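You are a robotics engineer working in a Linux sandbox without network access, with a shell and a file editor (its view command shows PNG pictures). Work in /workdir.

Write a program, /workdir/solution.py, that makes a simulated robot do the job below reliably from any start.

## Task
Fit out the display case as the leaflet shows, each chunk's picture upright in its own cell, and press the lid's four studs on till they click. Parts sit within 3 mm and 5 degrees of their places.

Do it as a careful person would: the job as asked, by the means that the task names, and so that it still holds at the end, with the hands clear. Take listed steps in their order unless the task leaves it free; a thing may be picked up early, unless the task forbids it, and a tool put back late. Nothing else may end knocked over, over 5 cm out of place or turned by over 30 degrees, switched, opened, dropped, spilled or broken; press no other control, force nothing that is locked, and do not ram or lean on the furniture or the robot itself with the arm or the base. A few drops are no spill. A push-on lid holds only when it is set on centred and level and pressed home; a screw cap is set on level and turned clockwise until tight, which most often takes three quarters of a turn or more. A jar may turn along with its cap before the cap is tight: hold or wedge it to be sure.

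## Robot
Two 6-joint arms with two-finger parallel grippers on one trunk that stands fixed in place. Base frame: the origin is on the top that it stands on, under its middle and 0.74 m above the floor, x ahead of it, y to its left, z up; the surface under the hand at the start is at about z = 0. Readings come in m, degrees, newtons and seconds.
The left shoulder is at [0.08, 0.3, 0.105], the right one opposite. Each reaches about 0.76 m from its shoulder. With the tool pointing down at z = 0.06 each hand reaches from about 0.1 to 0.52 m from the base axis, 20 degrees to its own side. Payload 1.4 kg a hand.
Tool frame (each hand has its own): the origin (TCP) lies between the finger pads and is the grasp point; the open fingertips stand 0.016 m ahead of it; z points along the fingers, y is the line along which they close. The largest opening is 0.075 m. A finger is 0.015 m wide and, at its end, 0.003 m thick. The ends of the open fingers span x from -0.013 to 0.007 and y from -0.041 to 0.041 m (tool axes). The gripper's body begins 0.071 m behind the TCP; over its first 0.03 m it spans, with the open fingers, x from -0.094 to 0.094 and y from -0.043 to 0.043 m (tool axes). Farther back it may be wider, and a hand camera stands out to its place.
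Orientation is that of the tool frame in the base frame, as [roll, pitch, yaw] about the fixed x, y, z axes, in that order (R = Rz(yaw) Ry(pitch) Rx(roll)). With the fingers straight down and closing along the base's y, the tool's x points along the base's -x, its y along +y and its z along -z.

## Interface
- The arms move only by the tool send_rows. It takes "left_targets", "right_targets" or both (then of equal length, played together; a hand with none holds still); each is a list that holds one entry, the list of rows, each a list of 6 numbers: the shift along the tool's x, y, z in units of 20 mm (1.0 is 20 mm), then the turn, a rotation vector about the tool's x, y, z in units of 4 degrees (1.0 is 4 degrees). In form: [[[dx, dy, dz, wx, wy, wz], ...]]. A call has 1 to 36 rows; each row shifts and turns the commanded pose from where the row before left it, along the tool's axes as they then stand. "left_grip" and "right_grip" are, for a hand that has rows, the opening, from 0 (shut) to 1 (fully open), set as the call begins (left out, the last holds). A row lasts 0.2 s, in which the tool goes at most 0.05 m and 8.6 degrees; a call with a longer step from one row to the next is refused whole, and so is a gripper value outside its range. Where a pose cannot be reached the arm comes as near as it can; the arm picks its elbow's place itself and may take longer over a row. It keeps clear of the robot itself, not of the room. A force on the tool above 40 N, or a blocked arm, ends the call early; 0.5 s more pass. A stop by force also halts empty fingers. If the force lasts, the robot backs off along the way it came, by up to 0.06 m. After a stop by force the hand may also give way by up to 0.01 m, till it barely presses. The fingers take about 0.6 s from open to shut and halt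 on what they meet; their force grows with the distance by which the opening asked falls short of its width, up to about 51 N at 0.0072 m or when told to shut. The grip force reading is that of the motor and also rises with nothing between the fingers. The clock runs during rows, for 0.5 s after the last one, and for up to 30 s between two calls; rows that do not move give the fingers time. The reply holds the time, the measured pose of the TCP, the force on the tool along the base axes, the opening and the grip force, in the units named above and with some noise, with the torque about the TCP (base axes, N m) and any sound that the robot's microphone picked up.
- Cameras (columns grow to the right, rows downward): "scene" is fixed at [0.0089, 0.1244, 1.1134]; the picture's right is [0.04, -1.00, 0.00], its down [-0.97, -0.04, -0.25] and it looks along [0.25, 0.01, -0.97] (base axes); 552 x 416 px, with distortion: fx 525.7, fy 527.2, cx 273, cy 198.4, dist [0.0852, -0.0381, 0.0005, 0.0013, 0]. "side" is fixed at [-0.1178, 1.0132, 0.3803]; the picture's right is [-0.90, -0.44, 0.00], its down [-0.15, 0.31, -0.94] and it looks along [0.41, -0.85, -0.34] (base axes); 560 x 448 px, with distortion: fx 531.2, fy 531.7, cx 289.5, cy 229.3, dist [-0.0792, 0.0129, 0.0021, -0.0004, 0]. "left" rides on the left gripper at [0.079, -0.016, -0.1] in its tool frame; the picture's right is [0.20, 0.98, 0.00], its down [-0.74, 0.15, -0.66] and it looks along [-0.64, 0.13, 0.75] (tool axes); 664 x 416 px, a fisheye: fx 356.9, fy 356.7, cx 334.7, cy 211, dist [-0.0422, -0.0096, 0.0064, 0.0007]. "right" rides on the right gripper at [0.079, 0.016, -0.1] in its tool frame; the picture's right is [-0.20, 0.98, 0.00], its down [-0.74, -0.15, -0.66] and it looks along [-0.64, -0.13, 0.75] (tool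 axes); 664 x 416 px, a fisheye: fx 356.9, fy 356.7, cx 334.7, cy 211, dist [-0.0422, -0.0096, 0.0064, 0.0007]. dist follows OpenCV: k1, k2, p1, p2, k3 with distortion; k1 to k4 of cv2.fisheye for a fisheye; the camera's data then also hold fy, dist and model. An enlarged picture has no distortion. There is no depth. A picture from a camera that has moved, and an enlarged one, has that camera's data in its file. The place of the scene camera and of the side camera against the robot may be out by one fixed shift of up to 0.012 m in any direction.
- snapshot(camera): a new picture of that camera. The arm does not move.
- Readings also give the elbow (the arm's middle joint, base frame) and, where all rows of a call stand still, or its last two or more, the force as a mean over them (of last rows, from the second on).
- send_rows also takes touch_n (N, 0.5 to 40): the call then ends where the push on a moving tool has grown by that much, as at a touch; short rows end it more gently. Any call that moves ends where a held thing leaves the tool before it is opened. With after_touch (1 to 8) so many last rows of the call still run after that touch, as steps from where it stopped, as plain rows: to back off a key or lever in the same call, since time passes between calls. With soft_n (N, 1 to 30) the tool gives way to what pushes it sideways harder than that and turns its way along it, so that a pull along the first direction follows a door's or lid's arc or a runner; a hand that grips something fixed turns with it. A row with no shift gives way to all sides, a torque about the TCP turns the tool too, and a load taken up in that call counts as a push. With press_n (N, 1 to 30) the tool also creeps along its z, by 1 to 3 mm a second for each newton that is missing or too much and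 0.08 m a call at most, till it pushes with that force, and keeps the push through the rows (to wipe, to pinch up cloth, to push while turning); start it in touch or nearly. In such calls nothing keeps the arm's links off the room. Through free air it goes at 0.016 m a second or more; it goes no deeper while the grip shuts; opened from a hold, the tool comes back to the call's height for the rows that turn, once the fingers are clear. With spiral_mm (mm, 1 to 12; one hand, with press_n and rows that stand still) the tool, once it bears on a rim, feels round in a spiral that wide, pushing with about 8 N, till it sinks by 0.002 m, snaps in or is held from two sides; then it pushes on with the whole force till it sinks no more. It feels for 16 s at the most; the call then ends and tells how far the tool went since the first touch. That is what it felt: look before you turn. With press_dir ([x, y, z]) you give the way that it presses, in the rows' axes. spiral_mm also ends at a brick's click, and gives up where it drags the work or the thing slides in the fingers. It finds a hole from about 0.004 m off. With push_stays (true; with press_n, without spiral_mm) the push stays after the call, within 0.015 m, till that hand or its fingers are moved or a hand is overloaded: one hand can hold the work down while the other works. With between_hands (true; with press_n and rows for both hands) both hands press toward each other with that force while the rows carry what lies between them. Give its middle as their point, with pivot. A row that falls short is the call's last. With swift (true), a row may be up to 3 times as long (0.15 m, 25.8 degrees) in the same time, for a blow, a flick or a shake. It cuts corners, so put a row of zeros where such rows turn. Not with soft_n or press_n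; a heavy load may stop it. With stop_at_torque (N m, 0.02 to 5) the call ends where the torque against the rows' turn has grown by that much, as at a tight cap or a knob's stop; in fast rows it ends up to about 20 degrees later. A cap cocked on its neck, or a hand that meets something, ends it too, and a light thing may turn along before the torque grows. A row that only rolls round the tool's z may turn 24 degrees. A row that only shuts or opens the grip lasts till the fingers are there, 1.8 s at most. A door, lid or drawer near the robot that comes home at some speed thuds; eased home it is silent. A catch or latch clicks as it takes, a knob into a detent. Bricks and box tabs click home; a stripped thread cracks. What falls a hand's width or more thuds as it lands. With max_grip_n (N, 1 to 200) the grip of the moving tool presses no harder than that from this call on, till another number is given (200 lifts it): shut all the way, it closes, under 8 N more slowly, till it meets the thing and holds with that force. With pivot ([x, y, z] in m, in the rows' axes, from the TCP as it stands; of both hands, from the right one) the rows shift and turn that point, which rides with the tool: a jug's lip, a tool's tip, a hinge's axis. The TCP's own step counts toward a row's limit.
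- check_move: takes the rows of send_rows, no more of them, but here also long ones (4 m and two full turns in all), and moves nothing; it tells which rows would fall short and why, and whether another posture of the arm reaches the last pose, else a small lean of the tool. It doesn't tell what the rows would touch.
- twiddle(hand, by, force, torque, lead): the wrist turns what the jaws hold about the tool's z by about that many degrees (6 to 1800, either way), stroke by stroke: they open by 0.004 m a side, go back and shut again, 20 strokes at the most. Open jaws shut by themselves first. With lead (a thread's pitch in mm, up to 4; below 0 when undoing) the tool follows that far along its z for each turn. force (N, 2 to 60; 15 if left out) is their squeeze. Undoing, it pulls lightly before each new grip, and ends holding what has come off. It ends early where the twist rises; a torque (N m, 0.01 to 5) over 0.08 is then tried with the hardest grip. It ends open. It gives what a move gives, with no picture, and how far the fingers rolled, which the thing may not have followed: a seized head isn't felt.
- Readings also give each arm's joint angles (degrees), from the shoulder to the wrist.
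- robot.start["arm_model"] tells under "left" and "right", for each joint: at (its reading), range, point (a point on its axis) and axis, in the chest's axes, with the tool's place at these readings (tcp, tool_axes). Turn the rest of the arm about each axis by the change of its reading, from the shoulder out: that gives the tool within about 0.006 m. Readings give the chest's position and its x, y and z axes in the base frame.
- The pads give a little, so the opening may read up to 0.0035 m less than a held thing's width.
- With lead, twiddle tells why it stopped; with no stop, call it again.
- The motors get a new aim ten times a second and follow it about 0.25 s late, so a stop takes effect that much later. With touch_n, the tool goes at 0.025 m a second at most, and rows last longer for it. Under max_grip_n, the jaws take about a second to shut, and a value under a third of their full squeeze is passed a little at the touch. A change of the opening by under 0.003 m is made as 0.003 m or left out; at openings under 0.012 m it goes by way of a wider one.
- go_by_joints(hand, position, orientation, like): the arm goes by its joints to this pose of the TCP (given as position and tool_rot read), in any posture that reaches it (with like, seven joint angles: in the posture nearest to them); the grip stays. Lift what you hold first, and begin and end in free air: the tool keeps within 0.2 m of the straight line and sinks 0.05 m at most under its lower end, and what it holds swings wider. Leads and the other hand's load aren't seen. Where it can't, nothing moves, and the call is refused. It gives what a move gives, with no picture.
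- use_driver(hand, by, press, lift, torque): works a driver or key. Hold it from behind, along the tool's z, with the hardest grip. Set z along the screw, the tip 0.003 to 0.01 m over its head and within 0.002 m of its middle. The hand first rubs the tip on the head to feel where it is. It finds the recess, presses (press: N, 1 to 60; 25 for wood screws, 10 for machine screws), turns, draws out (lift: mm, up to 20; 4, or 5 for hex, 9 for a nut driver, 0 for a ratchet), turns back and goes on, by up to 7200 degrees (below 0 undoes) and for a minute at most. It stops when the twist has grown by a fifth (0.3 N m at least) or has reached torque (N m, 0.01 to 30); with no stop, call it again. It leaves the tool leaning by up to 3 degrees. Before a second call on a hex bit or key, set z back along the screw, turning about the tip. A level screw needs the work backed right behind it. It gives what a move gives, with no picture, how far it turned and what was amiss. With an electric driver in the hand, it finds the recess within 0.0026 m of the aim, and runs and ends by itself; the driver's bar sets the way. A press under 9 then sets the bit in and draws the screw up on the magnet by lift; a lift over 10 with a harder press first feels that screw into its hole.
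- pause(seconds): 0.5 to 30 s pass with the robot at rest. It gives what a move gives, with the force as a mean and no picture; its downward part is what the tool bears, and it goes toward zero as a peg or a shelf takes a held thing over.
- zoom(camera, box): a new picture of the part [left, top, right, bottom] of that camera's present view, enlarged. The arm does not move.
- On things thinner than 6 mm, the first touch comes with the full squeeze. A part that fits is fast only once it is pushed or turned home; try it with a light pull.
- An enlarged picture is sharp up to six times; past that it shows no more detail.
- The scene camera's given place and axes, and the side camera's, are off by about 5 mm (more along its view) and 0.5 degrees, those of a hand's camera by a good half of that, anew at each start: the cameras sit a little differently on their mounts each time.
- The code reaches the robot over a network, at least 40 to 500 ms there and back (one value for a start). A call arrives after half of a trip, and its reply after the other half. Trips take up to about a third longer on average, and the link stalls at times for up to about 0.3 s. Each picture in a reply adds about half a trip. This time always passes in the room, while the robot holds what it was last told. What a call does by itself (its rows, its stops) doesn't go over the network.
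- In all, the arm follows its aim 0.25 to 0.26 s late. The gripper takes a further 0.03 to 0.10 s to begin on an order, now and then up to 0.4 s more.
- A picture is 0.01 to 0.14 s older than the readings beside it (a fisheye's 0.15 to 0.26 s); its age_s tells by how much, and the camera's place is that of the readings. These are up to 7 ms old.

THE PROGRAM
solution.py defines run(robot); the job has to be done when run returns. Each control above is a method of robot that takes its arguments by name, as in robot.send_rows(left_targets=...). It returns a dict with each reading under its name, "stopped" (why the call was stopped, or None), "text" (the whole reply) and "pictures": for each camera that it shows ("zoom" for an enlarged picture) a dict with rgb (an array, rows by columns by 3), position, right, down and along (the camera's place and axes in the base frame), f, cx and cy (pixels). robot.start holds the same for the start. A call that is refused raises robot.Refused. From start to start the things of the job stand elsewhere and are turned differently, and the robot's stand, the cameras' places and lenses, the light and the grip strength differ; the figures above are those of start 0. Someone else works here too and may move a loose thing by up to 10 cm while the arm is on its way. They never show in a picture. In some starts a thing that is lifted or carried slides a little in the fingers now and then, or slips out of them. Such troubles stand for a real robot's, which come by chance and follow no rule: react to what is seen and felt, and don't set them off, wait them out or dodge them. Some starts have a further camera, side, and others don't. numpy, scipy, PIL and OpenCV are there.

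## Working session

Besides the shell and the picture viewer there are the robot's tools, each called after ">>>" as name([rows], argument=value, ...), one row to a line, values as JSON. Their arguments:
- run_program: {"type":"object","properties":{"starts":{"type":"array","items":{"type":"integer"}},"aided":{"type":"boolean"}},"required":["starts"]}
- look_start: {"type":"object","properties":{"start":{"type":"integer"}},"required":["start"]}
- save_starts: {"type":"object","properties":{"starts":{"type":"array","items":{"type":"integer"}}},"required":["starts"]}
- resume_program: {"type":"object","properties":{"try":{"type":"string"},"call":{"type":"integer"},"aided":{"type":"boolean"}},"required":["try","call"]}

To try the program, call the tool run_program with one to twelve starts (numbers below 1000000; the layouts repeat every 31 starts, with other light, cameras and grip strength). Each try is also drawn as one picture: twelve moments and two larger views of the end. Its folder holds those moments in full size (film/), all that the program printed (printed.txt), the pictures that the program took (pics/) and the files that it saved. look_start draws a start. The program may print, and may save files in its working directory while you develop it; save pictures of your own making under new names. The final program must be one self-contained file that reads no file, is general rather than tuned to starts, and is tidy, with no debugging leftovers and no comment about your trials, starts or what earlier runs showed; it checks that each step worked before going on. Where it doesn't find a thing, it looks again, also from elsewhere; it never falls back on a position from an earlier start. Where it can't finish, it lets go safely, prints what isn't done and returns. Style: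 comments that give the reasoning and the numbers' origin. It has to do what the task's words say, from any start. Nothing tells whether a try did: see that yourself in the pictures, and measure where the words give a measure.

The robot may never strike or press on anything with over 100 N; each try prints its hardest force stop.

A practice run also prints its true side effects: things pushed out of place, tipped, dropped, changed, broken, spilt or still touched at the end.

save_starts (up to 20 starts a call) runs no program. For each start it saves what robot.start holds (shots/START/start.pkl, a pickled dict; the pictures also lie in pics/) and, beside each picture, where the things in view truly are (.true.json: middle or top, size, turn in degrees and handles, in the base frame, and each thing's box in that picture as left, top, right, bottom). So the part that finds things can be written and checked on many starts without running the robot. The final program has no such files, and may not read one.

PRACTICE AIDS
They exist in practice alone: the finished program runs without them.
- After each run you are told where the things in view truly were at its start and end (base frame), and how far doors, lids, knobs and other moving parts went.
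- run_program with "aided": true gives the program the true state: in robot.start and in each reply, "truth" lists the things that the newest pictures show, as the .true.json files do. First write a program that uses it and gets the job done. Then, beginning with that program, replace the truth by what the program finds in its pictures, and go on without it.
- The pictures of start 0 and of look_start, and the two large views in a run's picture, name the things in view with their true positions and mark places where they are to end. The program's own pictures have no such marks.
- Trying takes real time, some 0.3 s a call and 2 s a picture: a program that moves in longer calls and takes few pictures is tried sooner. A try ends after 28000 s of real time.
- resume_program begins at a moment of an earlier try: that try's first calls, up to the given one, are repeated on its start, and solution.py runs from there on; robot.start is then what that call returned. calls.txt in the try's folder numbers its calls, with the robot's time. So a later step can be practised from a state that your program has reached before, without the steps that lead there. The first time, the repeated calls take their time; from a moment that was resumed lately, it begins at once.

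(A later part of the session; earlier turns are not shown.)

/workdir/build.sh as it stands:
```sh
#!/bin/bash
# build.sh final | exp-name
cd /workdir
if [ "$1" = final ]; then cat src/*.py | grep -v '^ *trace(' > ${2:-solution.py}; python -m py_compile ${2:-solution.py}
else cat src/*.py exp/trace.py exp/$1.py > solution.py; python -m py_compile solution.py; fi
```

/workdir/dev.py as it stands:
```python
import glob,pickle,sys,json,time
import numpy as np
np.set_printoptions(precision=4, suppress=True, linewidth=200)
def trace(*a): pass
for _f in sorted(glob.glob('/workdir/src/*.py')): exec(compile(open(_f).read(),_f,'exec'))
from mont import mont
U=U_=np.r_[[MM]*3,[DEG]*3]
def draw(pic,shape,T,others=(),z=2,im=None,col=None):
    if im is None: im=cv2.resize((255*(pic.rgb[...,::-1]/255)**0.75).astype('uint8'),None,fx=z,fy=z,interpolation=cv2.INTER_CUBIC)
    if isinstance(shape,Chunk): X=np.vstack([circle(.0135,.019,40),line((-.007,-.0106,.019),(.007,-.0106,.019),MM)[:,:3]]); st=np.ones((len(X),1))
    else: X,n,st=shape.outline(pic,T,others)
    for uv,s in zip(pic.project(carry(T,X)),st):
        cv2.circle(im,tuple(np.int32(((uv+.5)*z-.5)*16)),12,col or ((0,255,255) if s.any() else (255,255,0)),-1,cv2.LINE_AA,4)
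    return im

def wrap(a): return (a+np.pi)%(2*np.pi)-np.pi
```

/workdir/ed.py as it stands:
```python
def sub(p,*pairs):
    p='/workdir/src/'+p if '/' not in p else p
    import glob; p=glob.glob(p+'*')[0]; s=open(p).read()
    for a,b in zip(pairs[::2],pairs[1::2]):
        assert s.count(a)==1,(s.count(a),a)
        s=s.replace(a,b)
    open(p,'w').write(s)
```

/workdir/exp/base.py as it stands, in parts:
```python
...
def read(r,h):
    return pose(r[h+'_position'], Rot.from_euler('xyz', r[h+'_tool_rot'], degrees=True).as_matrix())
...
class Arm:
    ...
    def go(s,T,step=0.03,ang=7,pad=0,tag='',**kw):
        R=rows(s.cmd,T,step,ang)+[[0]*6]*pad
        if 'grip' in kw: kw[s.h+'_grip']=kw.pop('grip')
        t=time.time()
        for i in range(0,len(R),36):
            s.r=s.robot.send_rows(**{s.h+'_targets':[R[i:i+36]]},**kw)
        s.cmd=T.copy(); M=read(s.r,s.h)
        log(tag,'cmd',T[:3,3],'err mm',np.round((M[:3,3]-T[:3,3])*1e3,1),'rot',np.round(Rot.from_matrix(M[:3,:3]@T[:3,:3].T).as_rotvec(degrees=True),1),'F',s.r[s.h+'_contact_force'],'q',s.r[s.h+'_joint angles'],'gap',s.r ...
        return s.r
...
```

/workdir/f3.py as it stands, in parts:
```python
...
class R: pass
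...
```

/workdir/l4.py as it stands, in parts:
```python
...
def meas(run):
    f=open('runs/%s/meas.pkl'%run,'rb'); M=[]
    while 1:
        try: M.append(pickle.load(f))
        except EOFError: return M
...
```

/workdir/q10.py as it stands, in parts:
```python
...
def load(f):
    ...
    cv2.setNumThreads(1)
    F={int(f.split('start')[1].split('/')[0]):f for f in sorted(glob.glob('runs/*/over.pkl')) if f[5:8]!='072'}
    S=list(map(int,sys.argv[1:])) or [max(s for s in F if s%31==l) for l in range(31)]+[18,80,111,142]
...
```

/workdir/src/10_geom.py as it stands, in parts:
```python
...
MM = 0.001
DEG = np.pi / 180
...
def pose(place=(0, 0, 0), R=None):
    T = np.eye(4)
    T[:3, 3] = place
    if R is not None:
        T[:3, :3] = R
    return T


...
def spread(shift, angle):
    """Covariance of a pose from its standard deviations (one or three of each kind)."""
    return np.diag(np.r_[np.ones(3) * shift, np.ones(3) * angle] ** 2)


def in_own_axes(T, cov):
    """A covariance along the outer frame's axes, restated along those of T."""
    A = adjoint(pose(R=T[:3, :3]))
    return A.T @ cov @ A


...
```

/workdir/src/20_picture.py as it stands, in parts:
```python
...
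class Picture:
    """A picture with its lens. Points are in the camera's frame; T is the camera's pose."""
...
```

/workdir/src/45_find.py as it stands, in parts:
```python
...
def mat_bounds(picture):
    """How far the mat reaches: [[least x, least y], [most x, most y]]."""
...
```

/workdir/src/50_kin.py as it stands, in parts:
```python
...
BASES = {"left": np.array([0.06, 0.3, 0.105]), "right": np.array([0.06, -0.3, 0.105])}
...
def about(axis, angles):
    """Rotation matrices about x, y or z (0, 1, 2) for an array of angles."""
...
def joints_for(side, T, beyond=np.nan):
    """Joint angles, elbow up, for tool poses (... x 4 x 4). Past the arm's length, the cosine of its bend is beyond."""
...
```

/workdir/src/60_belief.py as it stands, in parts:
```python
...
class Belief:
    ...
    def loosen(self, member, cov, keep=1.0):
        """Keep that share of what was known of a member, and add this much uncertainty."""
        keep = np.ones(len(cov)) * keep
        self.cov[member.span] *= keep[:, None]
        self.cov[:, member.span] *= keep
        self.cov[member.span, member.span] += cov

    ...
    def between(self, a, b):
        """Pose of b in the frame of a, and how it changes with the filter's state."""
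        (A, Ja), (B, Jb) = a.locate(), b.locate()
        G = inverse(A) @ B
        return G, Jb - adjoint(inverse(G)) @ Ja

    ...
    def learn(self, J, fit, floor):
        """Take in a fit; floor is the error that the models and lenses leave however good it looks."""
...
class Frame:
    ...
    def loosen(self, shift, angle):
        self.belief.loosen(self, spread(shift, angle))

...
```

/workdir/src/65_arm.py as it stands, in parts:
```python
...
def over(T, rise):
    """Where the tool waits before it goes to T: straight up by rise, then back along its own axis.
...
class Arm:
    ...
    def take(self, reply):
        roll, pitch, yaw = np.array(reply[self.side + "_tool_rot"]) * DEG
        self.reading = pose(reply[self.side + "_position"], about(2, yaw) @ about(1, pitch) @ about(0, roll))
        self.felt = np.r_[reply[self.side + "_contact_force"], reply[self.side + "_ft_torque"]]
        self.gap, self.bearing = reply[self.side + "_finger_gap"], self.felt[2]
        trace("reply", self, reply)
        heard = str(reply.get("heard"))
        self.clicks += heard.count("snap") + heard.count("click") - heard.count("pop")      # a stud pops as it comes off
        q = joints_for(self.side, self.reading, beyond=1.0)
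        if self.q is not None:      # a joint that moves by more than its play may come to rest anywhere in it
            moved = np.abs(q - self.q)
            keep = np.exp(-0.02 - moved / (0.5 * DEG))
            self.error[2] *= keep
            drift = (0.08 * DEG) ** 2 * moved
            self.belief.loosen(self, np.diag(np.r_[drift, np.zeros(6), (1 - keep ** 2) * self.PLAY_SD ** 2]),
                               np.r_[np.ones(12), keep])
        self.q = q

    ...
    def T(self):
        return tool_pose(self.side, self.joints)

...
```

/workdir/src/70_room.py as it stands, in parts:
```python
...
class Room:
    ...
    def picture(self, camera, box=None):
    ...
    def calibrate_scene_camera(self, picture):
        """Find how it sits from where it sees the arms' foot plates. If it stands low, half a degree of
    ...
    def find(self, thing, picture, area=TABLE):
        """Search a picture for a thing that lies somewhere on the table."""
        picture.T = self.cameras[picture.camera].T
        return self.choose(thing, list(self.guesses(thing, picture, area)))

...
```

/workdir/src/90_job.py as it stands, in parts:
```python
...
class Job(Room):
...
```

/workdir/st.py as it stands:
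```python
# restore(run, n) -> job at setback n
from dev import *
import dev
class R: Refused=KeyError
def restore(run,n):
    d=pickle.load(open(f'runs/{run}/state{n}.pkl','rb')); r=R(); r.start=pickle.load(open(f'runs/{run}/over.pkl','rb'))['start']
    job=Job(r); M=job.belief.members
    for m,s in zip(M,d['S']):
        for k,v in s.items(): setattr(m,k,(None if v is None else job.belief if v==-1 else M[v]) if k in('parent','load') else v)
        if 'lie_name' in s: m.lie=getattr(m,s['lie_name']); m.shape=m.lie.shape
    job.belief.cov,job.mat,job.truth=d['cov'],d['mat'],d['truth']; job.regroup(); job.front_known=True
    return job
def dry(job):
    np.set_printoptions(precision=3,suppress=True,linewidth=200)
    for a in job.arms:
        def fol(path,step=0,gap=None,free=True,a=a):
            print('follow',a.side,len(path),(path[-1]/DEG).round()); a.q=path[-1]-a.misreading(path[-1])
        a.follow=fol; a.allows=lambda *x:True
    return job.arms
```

>>> run_program(starts=[157,95,64,33,50], aided=true)

```text
start 157: the program ran to its end; ended at 175 s after 88 calls; force stops 0; side effects: none; picture: runs/078_start157/film.png
truly, at the start (base frame, m): display case middle [0.325, -0.19, 0.024], turned 101.0 degrees; long divider middle [0.336, 0.135, 0.019], turned -72.0 degrees; short divider middle [0.245, 0.105, 0.019], turned -72.0 degrees; short divider middle [0.275, 0.115, 0.019], turned -72.0 degrees; short divider middle [0.306, 0.125, 0.019], turned -72.0 degrees; red painted chunk middle [0.277, -0.436, 0.01], turned -55.0 degrees; yellow painted chunk middle [0.095, -0.608, 0.01], turned -172.0 degrees; blue painted chunk middle [0.333, -0.546, 0.01], turned -15.0 degrees; pink painted chunk middle [0.177, -0.464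, 0.01], turned 157.0 degrees; green painted chunk middle [0.125, -0.353, 0.01], turned 84.0 degrees; black painted chunk middle [0.468, -0.327, 0.01], turned 15.0 degrees; orange painted chunk middle [0.521, -0.574, 0.01], turned -161.0 degrees; purple painted chunk middle [0.436, -0.656, 0.01], turned 129.0 degrees; clear lid middle [0.529, -0.454, 0.012], turned -177.0 degrees; press stud middle [0.218, 0.009, 0.008], turned 19.0 degrees; press stud middle [0.141, -0.047, 0.008], turned -63.0 degrees
truly, at the end (base frame, m): display case middle [0.325, -0.19, 0.024], turned 101.0 degrees; long divider middle [0.336, 0.135, 0.019], turned -72.0 degrees; short divider middle [0.245, 0.105, 0.019], turned -72.0 degrees; short divider middle [0.275, 0.115, 0.019], turned -72.0 degrees; short divider middle [0.306, 0.125, 0.019], turned -72.0 degrees; red painted chunk middle [0.277, -0.436, 0.01], turned -55.0 degrees; yellow painted chunk middle [0.095, -0.608, 0.01], turned -172.0 degrees; blue painted chunk middle [0.333, -0.546, 0.01], turned -15.0 degrees; pink painted chunk middle [0.177, -0.464, 0.01], turned 157.0 degrees; green painted chunk middle [0.177, -0.147, 0.01], turned -92.0 degrees; black painted chunk middle [0.468, -0.327, 0.01], turned 15.0 degrees; orange painted chunk middle [0.521, -0.574, 0.01], turned -161.0 degrees; purple painted chunk middle [0.436, -0.656, 0.01], turned 129.0 degrees; clear lid middle [0.529, -0.454, 0.012], turned -177.0 degrees; press stud middle [0.218, 0.009, 0.008], turned 19.0 degrees; press stud middle [0.141, -0.047, 0.008], turned -63.0 degrees

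start 95: the program ran to its end; ended at 251 s after 128 calls; force stops 0; side effects: none; picture: runs/078_start95/film.png
truly, at the start (base frame, m): display case middle [0.325, -0.19, 0.024], turned 101.0 degrees; long divider middle [0.336, 0.135, 0.019], turned -72.0 degrees; short divider middle [0.245, 0.105, 0.019], turned -72.0 degrees; short divider middle [0.275, 0.115, 0.019], turned -72.0 degrees; short divider middle [0.306, 0.125, 0.019], turned -72.0 degrees; red painted chunk middle [0.277, -0.436, 0.01], turned -55.0 degrees; yellow painted chunk middle [0.095, -0.608, 0.01], turned -172.0 degrees; blue painted chunk middle [0.333, -0.546, 0.01], turned -15.0 degrees; pink painted chunk middle [0.177, -0.464, 0.01], turned 157.0 degrees; green painted chunk middle [0.125, -0.353, 0.01], turned 84.0 degrees; black painted chunk middle [0.468, -0.327, 0.01], turned 15.0 degrees; orange painted chunk middle [0.521, -0.574, 0.01], turned -161.0 degrees; purple painted chunk middle [0.436, -0.656, 0.01], turned 129.0 degrees; clear lid middle [0.529, -0.454, 0.012], turned -177.0 degrees; press stud middle [0.218, 0.009, 0.008], turned 19.0 degrees; press stud middle [0.141, -0.047, 0.008], turned -63.0 degrees
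truly, at the end (base frame, m): display case middle [0.325, -0.19, 0.024], turned 101.0 degrees; long divider middle [0.336, 0.135, 0.019], turned -72.0 degrees; short divider middle [0.245, 0.105, 0.019], turned -72.0 degrees; short divider middle [0.275, 0.115, 0.019], turned -72.0 degrees; short divider middle [0.306, 0.125, 0.019], turned -72.0 degrees; red painted chunk middle [0.277, -0.436, 0.01], turned -55.0 degrees; yellow painted chunk middle [0.095, -0.608, 0.01], turned -172.0 degrees; blue painted chunk middle [0.333, -0.546, 0.01], turned -15.0 degrees; pink painted chunk middle [0.177, -0.464, 0.01], turned 157.0 degrees; green painted chunk middle [0.142, -0.143, 0.01], turned 59.0 degrees; black painted chunk middle [0.468, -0.327, 0.01], turned 15.0 degrees; orange painted chunk middle [0.521, -0.574, 0.01], turned -161.0 degrees; purple painted chunk middle [0.436, -0.656, 0.01], turned 129.0 degrees; clear lid middle [0.529, -0.454, 0.012], turned -177.0 degrees; press stud middle [0.218, 0.009, 0.008], turned 19.0 degrees; press stud middle [0.141, -0.047, 0.008], turned -63.0 degrees

start 64: the program ran to its end; ended at 239 s after 98 calls; force stops 0; side effects: none; picture: runs/078_start64/film.png
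truly, at the start (base frame, m): display case middle [0.325, -0.19, 0.024], turned 101.0 degrees; long divider middle [0.336, 0.135, 0.019], turned -72.0 degrees; short divider middle [0.245, 0.105, 0.019], turned -72.0 degrees; short divider middle [0.275, 0.115, 0.019], turned -72.0 degrees; short divider middle [0.306, 0.125, 0.019], turned -72.0 degrees; red painted chunk middle [0.277, -0.436, 0.01], turned -55.0 degrees; yellow painted chunk middle [0.095, -0.608, 0.01], turned -172.0 degrees; blue painted chunk middle [0.333, -0.546, 0.01], turned -15.0 degrees; pink painted chunk middle [0.177, -0.464, 0.01], turned 157.0 degrees; green painted chunk middle [0.125, -0.353, 0.01], turned 84.0 degrees; black painted chunk middle [0.468, -0.327, 0.01], turned 15.0 degrees; orange painted chunk middle [0.521, -0.574, 0.01], turned -161.0 degrees; purple painted chunk middle [0.436, -0.656, 0.01], turned 129.0 degrees; clear lid middle [0.529, -0.454, 0.012], turned -177.0 degrees; press stud middle [0.218, 0.009, 0.008], turned 19.0 degrees; press stud middle [0.141, -0.047, 0.008], turned -63.0 degrees
truly, at the end (base frame, m): display case middle [0.325, -0.19, 0.024], turned 101.0 degrees; long divider middle [0.336, 0.135, 0.019], turned -72.0 degrees; short divider middle [0.245, 0.105, 0.019], turned -72.0 degrees; short divider middle [0.275, 0.115, 0.019], turned -72.0 degrees; short divider middle [0.306, 0.125, 0.019], turned -72.0 degrees; red painted chunk middle [0.277, -0.436, 0.01], turned -55.0 degrees; yellow painted chunk middle [0.095, -0.608, 0.01], turned -172.0 degrees; blue painted chunk middle [0.333, -0.546, 0.01], turned -15.0 degrees; pink painted chunk middle [0.177, -0.464, 0.01], turned 157.0 degrees; green painted chunk middle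 [0.147, 0.071, 0.01], turned -33.0 degrees; black painted chunk middle [0.468, -0.327, 0.01], turned 15.0 degrees; orange painted chunk middle [0.521, -0.574, 0.01], turned -161.0 degrees; purple painted chunk middle [0.436, -0.656, 0.01], turned 129.0 degrees; clear lid middle [0.529, -0.454, 0.012], turned -177.0 degrees; press stud middle [0.218, 0.009, 0.008], turned 19.0 degrees; press stud middle [0.141, -0.047, 0.008], turned -63.0 degrees

start 33: the program ran to its end; ended at 475 s after 410 calls; force stops 0; side effects: none; picture: runs/078_start33/film.png
truly, at the start (base frame, m): display case middle [0.325, -0.19, 0.024], turned 101.0 degrees; long divider middle [0.336, 0.135, 0.019], turned -72.0 degrees; short divider middle [0.245, 0.105, 0.019], turned -72.0 degrees; short divider middle [0.275, 0.115, 0.019], turned -72.0 degrees; short divider middle [0.306, 0.125, 0.019], turned -72.0 degrees; red painted chunk middle [0.277, -0.436, 0.01], turned -55.0 degrees; yellow painted chunk middle [0.095, -0.608, 0.01], turned -172.0 degrees; blue painted chunk middle [0.333, -0.546, 0.01], turned -15.0 degrees; pink painted chunk middle [0.177, -0.464, 0.01], turned 157.0 degrees; green painted chunk middle [0.125, -0.353, 0.01], turned 84.0 degrees; black painted chunk middle [0.468, -0.327, 0.01], turned 15.0 degrees; orange painted chunk middle [0.521, -0.574, 0.01], turned -161.0 degrees; purple painted chunk middle [0.436, -0.656, 0.01], turned 129.0 degrees; clear lid middle [0.529, -0.454, 0.012], turned -177.0 degrees; press stud middle [0.218, 0.009, 0.008], turned 19.0 degrees; press stud middle [0.141, -0.047, 0.008], turned -63.0 degrees
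truly, at the end (base frame, m): display case middle [0.325, -0.19, 0.024], turned 101.0 degrees; long divider middle [0.336, 0.135, 0.019], turned -72.0 degrees; short divider middle [0.245, 0.105, 0.019], turned -72.0 degrees; short divider middle [0.275, 0.115, 0.019], turned -72.0 degrees; short divider middle [0.306, 0.125, 0.019], turned -72.0 degrees; red painted chunk middle [0.277, -0.436, 0.01], turned -55.0 degrees; yellow painted chunk middle [0.095, -0.608, 0.01], turned -172.0 degrees; blue painted chunk middle [0.333, -0.546, 0.01], turned -15.0 degrees; pink painted chunk middle [0.177, -0.464, 0.01], turned 157.0 degrees; green painted chunk middle [0.125, -0.353, 0.01], turned 84.0 degrees; black painted chunk middle [0.468, -0.327, 0.01], turned 15.0 degrees; orange painted chunk middle [0.521, -0.574, 0.01], turned -161.0 degrees; purple painted chunk middle [0.436, -0.656, 0.01], turned 129.0 degrees; clear lid middle [0.529, -0.454, 0.012], turned -177.0 degrees; press stud middle [0.218, 0.009, 0.008], turned 19.0 degrees; press stud middle [0.141, -0.047, 0.008], turned -63.0 degrees

start 50: the program ran to its end; ended at 126 s after 63 calls; force stops 0; side effects: none; picture: runs/078_start50/film.png
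truly, at the start (base frame, m): display case middle [0.287, 0.152, 0.024], turned -171.0 degrees; long divider middle [0.399, 0.464, 0.019], turned -84.0 degrees; short divider middle [0.303, 0.453, 0.019], turned -84.0 degrees; short divider middle [0.335, 0.457, 0.019], turned -84.0 degrees; short divider middle [0.367, 0.46, 0.019], turned -84.0 degrees; red painted chunk middle [0.249, -0.258, 0.01], turned -32.0 degrees; yellow painted chunk middle [0.387, -0.187, 0.01], turned -72.0 degrees; blue painted chunk middle [0.132, -0.238, 0.01], turned 20.0 degrees; pink painted chunk middle [0.323, -0.242, 0.01], turned 67.0 degrees; green painted chunk middle [0.265, -0.034, 0.01], turned 143.0 degrees; black painted chunk middle [0.111, -0.078, 0.01], turned 50.0 degrees; orange painted chunk middle [0.092, -0.158, 0.01], turned -141.0 degrees; purple painted chunk middle [0.343, -0.032, 0.01], turned 16.0 degrees; clear lid middle [0.581, -0.206, 0.012], turned 72.0 degrees; press stud middle [0.454, 0.336, 0.008], turned -80.0 degrees; press stud middle [0.45, 0.376, 0.008], turned -70.0 degrees
truly, at the end (base frame, m): display case middle [0.287, 0.152, 0.024], turned -171.0 degrees; long divider middle [0.399, 0.464, 0.019], turned -84.0 degrees; short divider middle [0.303, 0.453, 0.019], turned -84.0 degrees; short divider middle [0.335, 0.457, 0.019], turned -84.0 degrees; short divider middle [0.367, 0.46, 0.019], turned -84.0 degrees; red painted chunk middle [0.249, -0.258, 0.01], turned -32.0 degrees; yellow painted chunk middle [0.387, -0.187, 0.01], turned -72.0 degrees; blue painted chunk middle [0.219, -0.108, 0.01], turned 60.0 degrees; pink painted chunk middle [0.323, -0.242, 0.01], turned 67.0 degrees; green painted chunk middle [0.265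, -0.034, 0.01], turned 143.0 degrees; black painted chunk middle [0.111, -0.078, 0.01], turned 50.0 degrees; orange painted chunk middle [0.092, -0.158, 0.01], turned -141.0 degrees; purple painted chunk middle [0.343, -0.032, 0.01], turned 16.0 degrees; clear lid middle [0.581, -0.206, 0.012], turned 72.0 degrees; press stud middle [0.454, 0.336, 0.008], turned -80.0 degrees; press stud middle [0.45, 0.376, 0.008], turned -70.0 degrees
```

```bash
cd /workdir; for d in runs/078_*; do echo "== $d refused $(grep -c refused $d/log.txt)"; grep -E "plan|SETBACK|': 200|GOT|DONE|Error|refused" $d/log.txt | tac | awk '/refused/{exit} 1' | tac | head -7 | cut -c5-135; done
```

```text
== runs/078_start157 refused 16
  32 plan green chunk at [ 0.14 -0.35  0.  ] taking 3.07 direct 3.07 right tilt 27 None
  40   send r 5 {'max_grip_n': 200, 'right_grip': 0.0} [ 127.3 -358.1   31.8] F [0.81, -0.37, 4.63] gap 0.0372 
  48 SETBACK#1 the right arm was held up @ fetch set_aside put_down withdraw move follow
  56 plan green chunk at [ 0.19 -0.14 -0.  ] taking 0.50 direct 0.75 right tilt 0 None
  64 GOT green chunk
  70 DONE
== runs/078_start33 refused 384
  26 SETBACK#16 no grip on the green chunk served @ fetch
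arm=job.persist(job.fetch,p); log('GOT',p.name); job.set_aside(arm)
== runs/078_start50 refused 0
  22 plan blue chunk at [ 0.13 -0.24  0.  ] taking 0.69 direct 0.69 right tilt 10 None
  30   send r 5 {'max_grip_n': 200, 'right_grip': 0.0} [ 130.2 -232.5   15.5] F [0.67, -0.19, 2.88] gap 0.0333 
  46 plan blue chunk at [ 0.22 -0.11  0.  ] taking 0.74 direct 1.09 left tilt 10 None
  54 GOT blue chunk
  61 DONE
== runs/078_start64 refused 12
  43 plan green chunk at [ 0.13 -0.35  0.  ] taking 3.05 direct 3.05 right tilt 27 None
  51   send r 5 {'max_grip_n': 200, 'right_grip': 0.0} [ 126.  -360.4   31.2] F [0.84, 0.33, 3.33] gap 0.0371 
  66 plan green chunk at [ 0.14  0.08 -0.  ] taking 0.96 direct 1.45 right tilt 15 None
  74 GOT green chunk
  80 DONE
== runs/078_start95 refused 24
  58 plan green chunk at [ 0.14 -0.36 -0.  ] taking 4.05 direct 4.05 right tilt 27 None
  67   send r 5 {'max_grip_n': 200, 'right_grip': 0.0} [ 131.5 -356.8   36. ] F [3.69, -1.35, 10.91] gap 0.0367  stops so far: 1
  83 plan green chunk at [ 0.17 -0.1  -0.  ] taking 0.50 direct 0.75 right tilt 0 None
  90 GOT green chunk
  96 DONE
```

```bash
cd /workdir; export OMP_NUM_THREADS=1 PYTHONPATH=.:$PYTHONPATH; grep -B2 "SETBACK" runs/078_start157/log.txt | grep -v fit# | cut -c1-330; echo; grep -v "fit#\|refused\| plan " runs/078_start95/log.txt | awk '$2>=36 && $2<=68' | cut -c5-210 | sed 's/  */ /g'; echo; grep -v "fit#\|refused\| plan " runs/078_start33/log.txt | head -8 | cut -c1-130; cat > t33.py <<'E'
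from st import *
job=restore('078_start33',1); L,A=dry(job); np.set_printoptions(precision=1)
p=job.chunks[4]; print(p.T[:3,3]/MM,A.error[0]/DEG,np.sqrt(np.diag(job.belief.cov)[A.span][:6])/DEG, job.case.T[:3,3]/MM)
Q=np.array(restore('078_start33',16).arms[1].shunned)/DEG; print(np.percentile(Q[:,2],[0,10,50,90]),np.percentile(Q[:,1],[0,10,50,90,100]))
E
python t33.py
```

```text
 141  47   send r 5 {'right_grip': 0.61} [ 179.5 -150.7    9.9] F [-0.39, -5.99, 9.43] gap 0.0454 
 142  48   send r 11 {} [ 174.  -167.5   62.6] F [0.9, 0.9, -1.4] gap 0.0456  right hand out of reach, approached as far as the arm can: row 6 (row 6: the arm would meet the robot's body; short by 0.005 m and 0.0 degrees)
 142  48 SETBACK#1 the right arm was held up @ fetch set_aside put_down withdraw move follow

 36 send l 14 {'left_grip': 1.0} [ 110.5 -121.1 184.2] F [-0.54, 0.56, -0.1] gap 0.075 
 37 surprise 3.5308095945230904
 38 send l 20 {} [305.3 346.7 177.7] F [-0.38, -0.25, 1.03] gap 0.075 
 39 send r 17 {'right_grip': 0.61} [ 123.8 -364.8 67.5] F [-0.2, 0.15, 0.26] gap 0.0459 
 40 surprise 4.957951255771655
 40 surprise 4.783695038438464
 40 surprise 4.235362314010599
 41 send r 5 {} [ 123.4 -361.6 51.2] F [0.68, -0.81, -0.12] gap 0.0459 
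 43 send r 6 {} [ 121.5 -355.7 32.8] F [-0.93, -0.1, 0.91] gap 0.0459 
 43 at grasp [ 0.41 0.4 0.23 0.33 0.01 -0.3 ]
 44 send r 4 {} [ 121.5 -356.1 31.7] F [4.13, -1.6, 13.15] gap 0.0459 
 45 send r 5 {'max_grip_n': 6, 'right_grip': 0.0} [ 120.8 -355.5 30.9] F [1.44, -1.33, 6.91] gap 0.0375 
 46 send r 5 {'max_grip_n': 200, 'right_grip': 0.0} [ 121. -355.1 31.7] F [1.53, -1.44, 8.06] gap 0.0358 
 47 send r 5 {'right_grip': 0.0} [ 120.9 -355. 31.8] F [1.01, -1.43, 7.74] gap 0.0358 
 48 send r 7 {} [ 132.3 -366.7 68.8] F [-1.2, 0.5, -0.6] gap 0.0 stopped in row 6 (right hand): the held thing left the tool; the commanded pose is now the measured one stopped in row 6 (right hand): t
 48 SETBACK#1 the right arm was held up @ fetch take_up take raise_hand withdraw move follow
 49 send r 7 {} [ 133.7 -368.2 101.9] F [-0.2, 0.7, -0.6] gap 0.0 right hand out of reach, approached as far as the arm can: row 4 (row 4: joint 4 at its end (1 is at the shoulder); short by 0.006 m an
 50 send r 18 {} [ 245.4 -456.2 163. ] F [0.6, 0.29, 0.98] gap 0.0 
 56 FOUND green chunk ['upright'] [ 139.3 -359.25 9.5 ] z [ 0. -0. 1.] x [0.08 1. 0. ] TRUE [([0.135, -0.361, 0.01], 85.0, 0)]
 57 send r 17 {'right_grip': 0.69} [ 145.9 -370.5 74.7] F [0.5, -0.4, 0.3] gap 0.0521 stopped in row 16 (right hand): the arm was blocked (arm near the robot's body); the commanded pose is now the meas
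 57 SETBACK#2 the right arm was held up @ fetch take_up take travel follow
 58 send r 7 {} [ 145.2 -372.4 118.9] F [0.37, 0.31, -0.74] gap 0.0521 stops so far: 1
 59 send r 13 {'right_grip': 0.61} [ 142.9 -355. 86. ] F [0.06, -0.1, 0.49] gap 0.0451 stops so far: 1
 60 FOUND green chunk ['upright'] [ 139.29 -359.82 9.5 ] z [0. 0. 1.] x [ 0.07 1. -0. ] TRUE [([0.135, -0.361, 0.01], 85.0, 0)]
 61 send r 6 {} [ 136. -356.9 52.6] F [-0.14, 0.12, 0.59] gap 0.0451 stops so far: 1
 63 send r 6 {} [ 138.3 -358.2 35.5] F [0.13, 0.14, 0.6] gap 0.0451 stops so far: 1
 64 send r 4 {} [ 136.4 -357.7 34. ] F [0.03, 0.3, 0.74] gap 0.0451 stops so far: 1
 64 at grasp [ 0.38 0.6 0.92 0. 0.15 -0.08]
 65 send r 4 {} [ 136.1 -357.7 33.6] F [7.12, -1.56, 12.99] gap 0.0448 stops so far: 1
 66 send r 5 {'max_grip_n': 6, 'right_grip': 0.0} [ 134.7 -357. 33.2] F [4.41, -1.37, 9.26] gap 0.0389 stops so far: 1
 67 send r 5 {'max_grip_n': 200, 'right_grip': 0.0} [ 131.5 -356.8 36. ] F [3.69, -1.35, 10.91] gap 0.0367 stops so far: 1
 68 send r 5 {'right_grip': 0.0} [ 131.4 -356.7 36. ] F [3.29, -0.86, 10.47] gap 0.0367 stops so far: 1

   0   0 plates 0.9866422771616264 156.8761220686986 [-11.13 -13.93   1.01  -0.34   0.41  -0.36]
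   5  11   send l 14 {} [249.4 459.2 171.2] F [-0.16, -0.25, 0.97] gap 0.0749 
   7  12   send r 23 {} [-100.6 -489.2  171.7] F [-0.05, -0.39, 1.02] gap 0.0749 
  69  23   send r 31 {'right_grip': 1.0} [299.4  44.5 177.4] F [-1.03, -0.85, -0.59] gap 0.0749 
  94  25   send r 23 {'right_grip': 1.0} [ 170.8 -516.4  177.5] F [0.03, -0.96, 0.69] gap 0.0749 
  95  26 surprise 4.573299552980145
  95  26 surprise 4.518763367461592
  95  26 surprise 4.343480732133393
[ 129.9 -351.4    0. ] [-2.7  1.9 -2.1 -1.3 -2.6 -0.8] [0.5 0.4 0.5 0.4 0.4 0.6] [ 329.1 -187.7   -0.2]
[133.7 137.5 142.8 145.8] [-24.  -18.1 -10.3   4.2  10.2]
```

```bash
cd /workdir; export OMP_NUM_THREADS=1 PYTHONPATH=.:$PYTHONPATH; cat > t_b.py <<'E'
import glob,pickle,numpy as np,collections
D=collections.defaultdict(list)
for f in sorted(glob.glob('runs/0[56]*/meas.pkl')):
    s=int(f.split('start')[1].split('/')[0]); h=open(f,'rb'); B=[]
    if any(s==x[0] for x in D[s%31]): continue
    try:
        while len(B)<40:
            m=pickle.load(h)
            if m['name']=='case' and m['truth']:
                t=[t for t in m['truth'] if t['name'].startswith('disp')]
                if t: B.append((m['T'][:2,3]-t[0]['centre'][:2])*1000); side=m['side'][0]
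    except Exception: pass
    if len(B)>20: D[s%31].append((s,side,np.median(B[15:],0),open(f.replace('meas.pkl','log.txt')).read().count('surprise')))
for l in sorted(D): print('L%d'%l,*['%s(%.0f,%.0f)s%d'%(x[1],*x[2],x[3]) for x in D[l]])
E
python t_b.py; cat src/50_kin.py | head -40
```

```text
L0 r(9,-5)s11 r(8,-2)s12 l(8,-3)s8
L1 l(9,-5)s36 r(6,-4)s15
L2 r(10,5)s8 r(10,8)s34
L3 r(1,-3)s4 r(1,-2)s9
L4 r(4,3)s5 l(3,2)s9 r(3,2)s6
L5 l(-8,-0)s43 l(-7,-5)s41
L6 l(-5,5)s3 l(-5,4)s4 l(-5,4)s1
L7 l(-7,2)s10 l(-7,1)s18
L8 l(-11,8)s7 l(-9,7)s9
L9 l(-3,1)s0 l(-3,1)s6
L10 r(-11,8)s3 r(-9,6)s35 l(-9,5)s30
L11 r(7,1)s8 r(9,1)s14 r(7,1)s8
L12 l(-9,6)s21 l(-11,-2)s33
L13 r(-6,4)s5 l(-8,4)s10
L14 r(-8,5)s9 l(-10,2)s8 l(-8,-0)s7 l(-8,4)s9
L15 l(9,-4)s9 l(8,-3)s14 l(7,-3)s8
L16 r(-1,2)s2 r(1,2)s7
L17 r(-3,-6)s3 r(-3,-5)s2
L18 l(-3,-1)s11 l(-2,-1)s6
L19 r(-6,1)s26 l(-5,2)s26
L20 r(5,-1)s5 r(4,0)s2
L21 l(-6,4)s10 l(-7,4)s8
L22 r(-2,-1)s3 r(-2,-2)s5
L23 l(5,-0)s3 l(5,-2)s0
L24 l(-5,2)s35 r(-6,2)s29
L25 l(-2,2)s1 l(-3,2)s1
L26 l(6,-3)s6 l(5,-3)s6
L27 l(-3,1)s10 l(-3,1)s4
L28 l(-3,5)s3 l(-4,4)s0
L29 l(-1,-1)s0 l(-1,-2)s0
L30 l(-1,-1)s14 l(-2,2)s4
# ---------------------------------------------------------------- the arm's kinematics
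# Lengths and ranges are those of robot.start["arm_model"]. My six joints: swing about the
# upright, three pitches (shoulder, elbow, wrist), the wrist's sideways lean, and the roll.

BASES = {"left": np.array([0.06, 0.3, 0.105]), "right": np.array([0.06, -0.3, 0.105])}
SHOULDER, UPPER_ARM, FOREARM, FOREARM_BEND, WRIST_LINK = 0.02, 0.264, 0.2522, 13.76 * DEG, 0.074
WRIST_TO_TCP = np.array([0.0445, 0.0, 0.166])
LOWEST = np.array([-148, -88, 2, -88, -88, -118]) * DEG
HIGHEST = np.array([148, 118, 175, 88, 88, 118]) * DEG


def about(axis, angles):
    """Rotation matrices about x, y or z (0, 1, 2) for an array of angles."""
    R = np.zeros(np.shape(angles) + (3, 3))
    i, j = (axis + 1) % 3, (axis + 2) % 3
    R[..., axis, axis] = 1
    R[..., i, i] = R[..., j, j] = np.cos(angles)
    R[..., j, i] = np.sin(angles)
    R[..., i, j] = -R[..., j, i]
    return R


def skeleton(side, q):
    """Shoulder, elbow, forearm's end and wrist centre (... x 4 x 3) at joint angles q (... x 6)."""
    pitch = np.cumsum(q[..., 1:4], -1) - [0, FOREARM_BEND, 0]
    links = np.stack([np.sin(pitch), 0 * pitch, np.cos(pitch)], -1) * [[UPPER_ARM], [FOREARM], [WRIST_LINK]]
    points = np.cumsum(np.concatenate([0 * links[..., :1, :] + [SHOULDER, 0, 0], links], -2), -2)
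    return BASES[side] + points @ about(2, -q[..., 0])


def tool_pose(side, q):
    T = np.zeros(q.shape[:-1] + (4, 4))
    T[..., :3, :3] = about(2, q[..., 0]) @ about(1, q[..., 1:4].sum(-1)) @ about(0, q[..., 4]) @ about(2, q[..., 5])
    T[..., :3, 3] = skeleton(side, q)[..., 3, :] + T[..., :3, :3] @ WRIST_TO_TCP
    T[..., 3, 3] = 1
    return T


def levers(side, q):
    """How the tool shifts and turns in the room for each joint's turn (6 x 6)."""
```

```bash
cd /workdir; export OMP_NUM_THREADS=1 PYTHONPATH=.:$PYTHONPATH; cat > t_k.py <<'E'
from f3 import *
np.set_printoptions(precision=1)
F={int(f.split('start')[1].split('/')[0]):f for f in sorted(glob.glob('runs/*/over.pkl')) if f[5:8]!='072'}
for l in 0,2,5,8,10,12,15,29,3:
    s=max(s for s in F if s%31==l); d=pickle.load(open(F[s],'rb')); st=d['start']; o=[]
    for side in BASES:
        r,p,y=np.array(st[side+'_tool_rot'])*DEG; T=pose(st[side+'_position'],about(2,y)@about(1,p)@about(0,r))
        o.append((joints_for(side,T,beyond=1.)/DEG)[:4]-np.array(st[side+'_joint angles'])[[0,1,3,4]])
    m=Picture.__new__(Picture); m.__dict__=d['mos']; m.rgb=m.rgb.astype('float32'); r=R(); r.start=st; dev.trace=lambda *a:None; E=[]
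    t=[t for t in st['truth'] if t['name'].startswith('disp')][0]['centre'][:2]
    for cal in 0,1:
        job=Job(r)
        if cal: job.calibrate_scene_camera(job.lenses['scene'])
        m.T=job.cameras['scene'].T; job.mat=mat_bounds(m)
        for a,q in zip(job.arms,d['q']): a.q=q
        job.find(job.case,m); E.append((job.case.T[:2,3]-t)/MM)
    print('L%d'%l,*o,'chest',np.array(st['chest position'])/MM,'scene raw/plates',*E)
E
python t_k.py
```

```text
L0 [-0.6  0.2 -0.2  0. ] [-0.   0.2 -0.1 -0. ] chest [ -0.1  -0.2 104.9] scene raw/plates [-5.1  5.2] [0.4 0.4]
L2 [-0.4  0.2 -0.1 -0. ] [ 0.1  0.1  0.1 -0.1] chest [ -0.1  -0.1 105.2] scene raw/plates [ 2.7 -3.7] [0.3 0. ]
L5 [-0.4  0.1 -0.2 -0. ] [-0.   0.1 -0.2  0.1] chest [  0.   0. 105.] scene raw/plates [-5.8  9.3] [1.  0.5]
L8 [-0.5  0.2 -0.3  0.1] [-0.   0.1 -0.1 -0.1] chest [ -0.1   0.1 105. ] scene raw/plates [-2.5 -4.8] [0.3 0.4]
L10 [-0.6  0.1 -0.2 -0. ] [ 0.   0.2 -0.1 -0. ] chest [ -0.1   0.  105. ] scene raw/plates [ 7.9 -8.6] [ 1.1 -1.7]
L12 [124.1   0.1  -0.1  -0. ] [-0.1  0.1 -0.2  0.1] chest [ -0.3   0.  104.9] scene raw/plates [2.8 8.6] [1.1 1.9]
L15 [-0.6  0.2 -0.3  0.1] [ 0.   0.1 -0.1 -0. ] chest [ -0.   -0.1 105. ] scene raw/plates [11.1  3.2] [ 0.8 -0.3]
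L29 [117.9   0.1  -0.1   0. ] [-0.   0.1 -0.2  0. ] chest [  0.2  -0.1 105. ] scene raw/plates [ 4.5 -5.5] [-0.6 -0.4]
L3 [114.2   0.1  -0.1   0. ] [-0.   0.2 -0.2  0.1] chest [  0.    0.1 105.1] scene raw/plates [-0.3 -5.6] [ 0.9 -1. ]
```

```bash
cd /workdir; export OMP_NUM_THREADS=1 PYTHONPATH=.:$PYTHONPATH; grep -n "def in_own_axes" -A6 src/10_geom.py; grep -n "def loosen" -A10 src/60_belief.py | head -40; python - <<'E'
from ed import sub
sub('70','''        guess, J = self.belief.between(self.cameras["scene"], self.belief)
''','''        camera = self.cameras["scene"]
        guess, J = self.belief.between(camera, self.belief)
''','''            self.belief.learn(J, fit, spread(0.7 * MM, 0.15 * DEG))
        picture.T = self.cameras["scene"].T
''','''            self.belief.learn(J, fit, spread(0.7 * MM, 0.15 * DEG))
        # The plates do not reveal its fixed shift against the arms themselves, which may be up to 12 mm.
        self.belief.loosen(camera, in_own_axes(camera.T, spread([6 * MM, 6 * MM, 0], 0)))
        picture.T = camera.T
''')
E
./build.sh e20
```

```text
88:def in_own_axes(T, cov):
89-    """A covariance along the outer frame's axes, restated along those of T."""
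90-    A = adjoint(pose(R=T[:3, :3]))
91-    return A.T @ cov @ A
92-
93-
94-def unit(v):
17:    def loosen(self, member, cov, keep=1.0):
18-        """Keep that share of what was known of a member, and add this much uncertainty."""
19-        keep = np.ones(len(cov)) * keep
20-        self.cov[member.span] *= keep[:, None]
21-        self.cov[:, member.span] *= keep
22-        self.cov[member.span, member.span] += cov
23-
24-    def locate(self):
25-        return np.eye(4), np.zeros((6, len(self.cov)))
26-
27-    def between(self, a, b):
--
70:    def loosen(self, shift, angle):
71-        self.belief.loosen(self, spread(shift, angle))
72-
73-    def assume(self, frame, T, shift, angle):
74-        """Take it as known, to within so much, that it lies at pose T in another frame."""
75-        (believed, J), information = self.belief.between(frame, self), np.linalg.inv(spread(shift, angle))
76-        self.belief.learn(J, Fit(T, None, information, information @ as_six(inverse(believed) @ T)), 0)
77-
78-    def reset(self, parent, local, cov):
79-        self.parent, self.local = parent, local
80-        self.belief.loosen(self, cov, keep=0.0)
```

>>> run_program(starts=[33,95,2,126], aided=true)

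```text
start 33: the program ran to its end; ended at 259 s after 105 calls; force stops 0; side effects: none; picture: runs/079_start33/film.png
truly, at the start (base frame, m): display case middle [0.325, -0.19, 0.024], turned 101.0 degrees; long divider middle [0.336, 0.135, 0.019], turned -72.0 degrees; short divider middle [0.245, 0.105, 0.019], turned -72.0 degrees; short divider middle [0.275, 0.115, 0.019], turned -72.0 degrees; short divider middle [0.306, 0.125, 0.019], turned -72.0 degrees; red painted chunk middle [0.277, -0.436, 0.01], turned -55.0 degrees; yellow painted chunk middle [0.095, -0.608, 0.01], turned -172.0 degrees; blue painted chunk middle [0.333, -0.546, 0.01], turned -15.0 degrees; pink painted chunk middle [0.177, -0.464, 0.01], turned 157.0 degrees; green painted chunk middle [0.125, -0.353, 0.01], turned 84.0 degrees; black painted chunk middle [0.468, -0.327, 0.01], turned 15.0 degrees; orange painted chunk middle [0.521, -0.574, 0.01], turned -161.0 degrees; purple painted chunk middle [0.436, -0.656, 0.01], turned 129.0 degrees; clear lid middle [0.529, -0.454, 0.012], turned -177.0 degrees; press stud middle [0.218, 0.009, 0.008], turned 19.0 degrees; press stud middle [0.141, -0.047, 0.008], turned -63.0 degrees
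truly, at the end (base frame, m): display case middle [0.325, -0.19, 0.024], turned 101.0 degrees; long divider middle [0.336, 0.135, 0.019], turned -72.0 degrees; short divider middle [0.245, 0.105, 0.019], turned -72.0 degrees; short divider middle [0.275, 0.115, 0.019], turned -72.0 degrees; short divider middle [0.306, 0.125, 0.019], turned -72.0 degrees; red painted chunk middle [0.277, -0.436, 0.01], turned -55.0 degrees; yellow painted chunk middle [0.095, -0.608, 0.01], turned -172.0 degrees; blue painted chunk middle [0.333, -0.546, 0.01], turned -15.0 degrees; pink painted chunk middle [0.177, -0.464, 0.01], turned 157.0 degrees; green painted chunk middle [0.136, 0.061, 0.01], turned 150.0 degrees; black painted chunk middle [0.468, -0.327, 0.01], turned 15.0 degrees; orange painted chunk middle [0.521, -0.574, 0.01], turned -161.0 degrees; purple painted chunk middle [0.436, -0.656, 0.01], turned 129.0 degrees; clear lid middle [0.529, -0.454, 0.012], turned -177.0 degrees; press stud middle [0.218, 0.009, 0.008], turned 19.0 degrees; press stud middle [0.141, -0.047, 0.008], turned -63.0 degrees

start 95: the program ran to its end; ended at 165 s after 87 calls; force stops 0; side effects: none; picture: runs/079_start95/film.png
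truly, at the start (base frame, m): display case middle [0.325, -0.19, 0.024], turned 101.0 degrees; long divider middle [0.336, 0.135, 0.019], turned -72.0 degrees; short divider middle [0.245, 0.105, 0.019], turned -72.0 degrees; short divider middle [0.275, 0.115, 0.019], turned -72.0 degrees; short divider middle [0.306, 0.125, 0.019], turned -72.0 degrees; red painted chunk middle [0.277, -0.436, 0.01], turned -55.0 degrees; yellow painted chunk middle [0.095, -0.608, 0.01], turned -172.0 degrees; blue painted chunk middle [0.333, -0.546, 0.01], turned -15.0 degrees; pink painted chunk middle [0.177, -0.464, 0.01], turned 157.0 degrees; green painted chunk middle [0.125, -0.353, 0.01], turned 84.0 degrees; black painted chunk middle [0.468, -0.327, 0.01], turned 15.0 degrees; orange painted chunk middle [0.521, -0.574, 0.01], turned -161.0 degrees; purple painted chunk middle [0.436, -0.656, 0.01], turned 129.0 degrees; clear lid middle [0.529, -0.454, 0.012], turned -177.0 degrees; press stud middle [0.218, 0.009, 0.008], turned 19.0 degrees; press stud middle [0.141, -0.047, 0.008], turned -63.0 degrees
truly, at the end (base frame, m): display case middle [0.325, -0.19, 0.024], turned 101.0 degrees; long divider middle [0.336, 0.135, 0.019], turned -72.0 degrees; short divider middle [0.245, 0.105, 0.019], turned -72.0 degrees; short divider middle [0.275, 0.115, 0.019], turned -72.0 degrees; short divider middle [0.306, 0.125, 0.019], turned -72.0 degrees; red painted chunk middle [0.277, -0.436, 0.01], turned -55.0 degrees; yellow painted chunk middle [0.095, -0.608, 0.01], turned -172.0 degrees; blue painted chunk middle [0.333, -0.546, 0.01], turned -15.0 degrees; pink painted chunk middle [0.177, -0.464, 0.01], turned 157.0 degrees; green painted chunk middle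 [0.173, -0.145, 0.01], turned 0.0 degrees; black painted chunk middle [0.468, -0.327, 0.01], turned 15.0 degrees; orange painted chunk middle [0.521, -0.574, 0.01], turned -161.0 degrees; purple painted chunk middle [0.436, -0.656, 0.01], turned 129.0 degrees; clear lid middle [0.529, -0.454, 0.012], turned -177.0 degrees; press stud middle [0.218, 0.009, 0.008], turned 19.0 degrees; press stud middle [0.141, -0.047, 0.008], turned -63.0 degrees

start 2: the program ran to its end; ended at 359 s after 83 calls; force stops 0; side effects: case green is still touched; picture: runs/079_start2/film.png
truly, at the start (base frame, m): display case middle [0.325, -0.19, 0.024], turned 101.0 degrees; long divider middle [0.336, 0.135, 0.019], turned -72.0 degrees; short divider middle [0.245, 0.105, 0.019], turned -72.0 degrees; short divider middle [0.275, 0.115, 0.019], turned -72.0 degrees; short divider middle [0.306, 0.125, 0.019], turned -72.0 degrees; red painted chunk middle [0.277, -0.436, 0.01], turned -55.0 degrees; yellow painted chunk middle [0.095, -0.608, 0.01], turned -172.0 degrees; blue painted chunk middle [0.333, -0.546, 0.01], turned -15.0 degrees; pink painted chunk middle [0.177, -0.464, 0.01], turned 157.0 degrees; green painted chunk middle [0.125, -0.353, 0.01], turned 84.0 degrees; black painted chunk middle [0.468, -0.327, 0.01], turned 15.0 degrees; orange painted chunk middle [0.521, -0.574, 0.01], turned -161.0 degrees; purple painted chunk middle [0.436, -0.656, 0.01], turned 129.0 degrees; clear lid middle [0.529, -0.454, 0.012], turned -177.0 degrees; press stud middle [0.218, 0.009, 0.008], turned 19.0 degrees; press stud middle [0.141, -0.047, 0.008], turned -63.0 degrees
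truly, at the end (base frame, m): display case middle [0.325, -0.19, 0.024], turned 101.0 degrees; long divider middle [0.336, 0.135, 0.019], turned -72.0 degrees; short divider middle [0.245, 0.105, 0.019], turned -72.0 degrees; short divider middle [0.275, 0.115, 0.019], turned -72.0 degrees; short divider middle [0.306, 0.125, 0.019], turned -72.0 degrees; red painted chunk middle [0.277, -0.436, 0.01], turned -55.0 degrees; yellow painted chunk middle [0.095, -0.608, 0.01], turned -172.0 degrees; blue painted chunk middle [0.333, -0.546, 0.01], turned -15.0 degrees; pink painted chunk middle [0.177, -0.464, 0.01], turned 157.0 degrees; green painted chunk middle [0.133, -0.362, 0.058], turned 69.0 degrees; black painted chunk middle [0.468, -0.327, 0.01], turned 15.0 degrees; orange painted chunk middle [0.521, -0.574, 0.01], turned -161.0 degrees; purple painted chunk middle [0.436, -0.656, 0.01], turned 129.0 degrees; clear lid middle [0.529, -0.454, 0.012], turned -177.0 degrees; press stud middle [0.218, 0.009, 0.008], turned 19.0 degrees; press stud middle [0.141, -0.047, 0.008], turned -63.0 degrees

start 126: the program ran to its end; ended at 167 s after 81 calls; force stops 0; side effects: none; picture: runs/079_start126/film.png
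truly, at the start (base frame, m): display case middle [0.325, -0.19, 0.024], turned 101.0 degrees; long divider middle [0.336, 0.135, 0.019], turned -72.0 degrees; short divider middle [0.245, 0.105, 0.019], turned -72.0 degrees; short divider middle [0.275, 0.115, 0.019], turned -72.0 degrees; short divider middle [0.306, 0.125, 0.019], turned -72.0 degrees; red painted chunk middle [0.277, -0.436, 0.01], turned -55.0 degrees; yellow painted chunk middle [0.095, -0.608, 0.01], turned -172.0 degrees; blue painted chunk middle [0.333, -0.546, 0.01], turned -15.0 degrees; pink painted chunk middle [0.177, -0.464, 0.01], turned 157.0 degrees; green painted chunk middle [0.125, -0.353, 0.01], turned 84.0 degrees; black painted chunk middle [0.468, -0.327, 0.01], turned 15.0 degrees; orange painted chunk middle [0.521, -0.574, 0.01], turned -161.0 degrees; purple painted chunk middle [0.436, -0.656, 0.01], turned 129.0 degrees; clear lid middle [0.529, -0.454, 0.012], turned -177.0 degrees; press stud middle [0.218, 0.009, 0.008], turned 19.0 degrees; press stud middle [0.141, -0.047, 0.008], turned -63.0 degrees
truly, at the end (base frame, m): display case middle [0.325, -0.19, 0.024], turned 101.0 degrees; long divider middle [0.336, 0.135, 0.019], turned -72.0 degrees; short divider middle [0.245, 0.105, 0.019], turned -72.0 degrees; short divider middle [0.275, 0.115, 0.019], turned -72.0 degrees; short divider middle [0.306, 0.125, 0.019], turned -72.0 degrees; red painted chunk middle [0.277, -0.436, 0.01], turned -55.0 degrees; yellow painted chunk middle [0.095, -0.608, 0.01], turned -172.0 degrees; blue painted chunk middle [0.333, -0.546, 0.01], turned -15.0 degrees; pink painted chunk middle [0.177, -0.464, 0.01], turned 157.0 degrees; green painted chunk middle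 [0.169, -0.146, 0.01], turned -90.0 degrees; black painted chunk middle [0.468, -0.327, 0.01], turned 15.0 degrees; orange painted chunk middle [0.521, -0.574, 0.01], turned -161.0 degrees; purple painted chunk middle [0.436, -0.656, 0.01], turned 129.0 degrees; clear lid middle [0.529, -0.454, 0.012], turned -177.0 degrees; press stud middle [0.218, 0.009, 0.008], turned 19.0 degrees; press stud middle [0.141, -0.047, 0.008], turned -63.0 degrees
```

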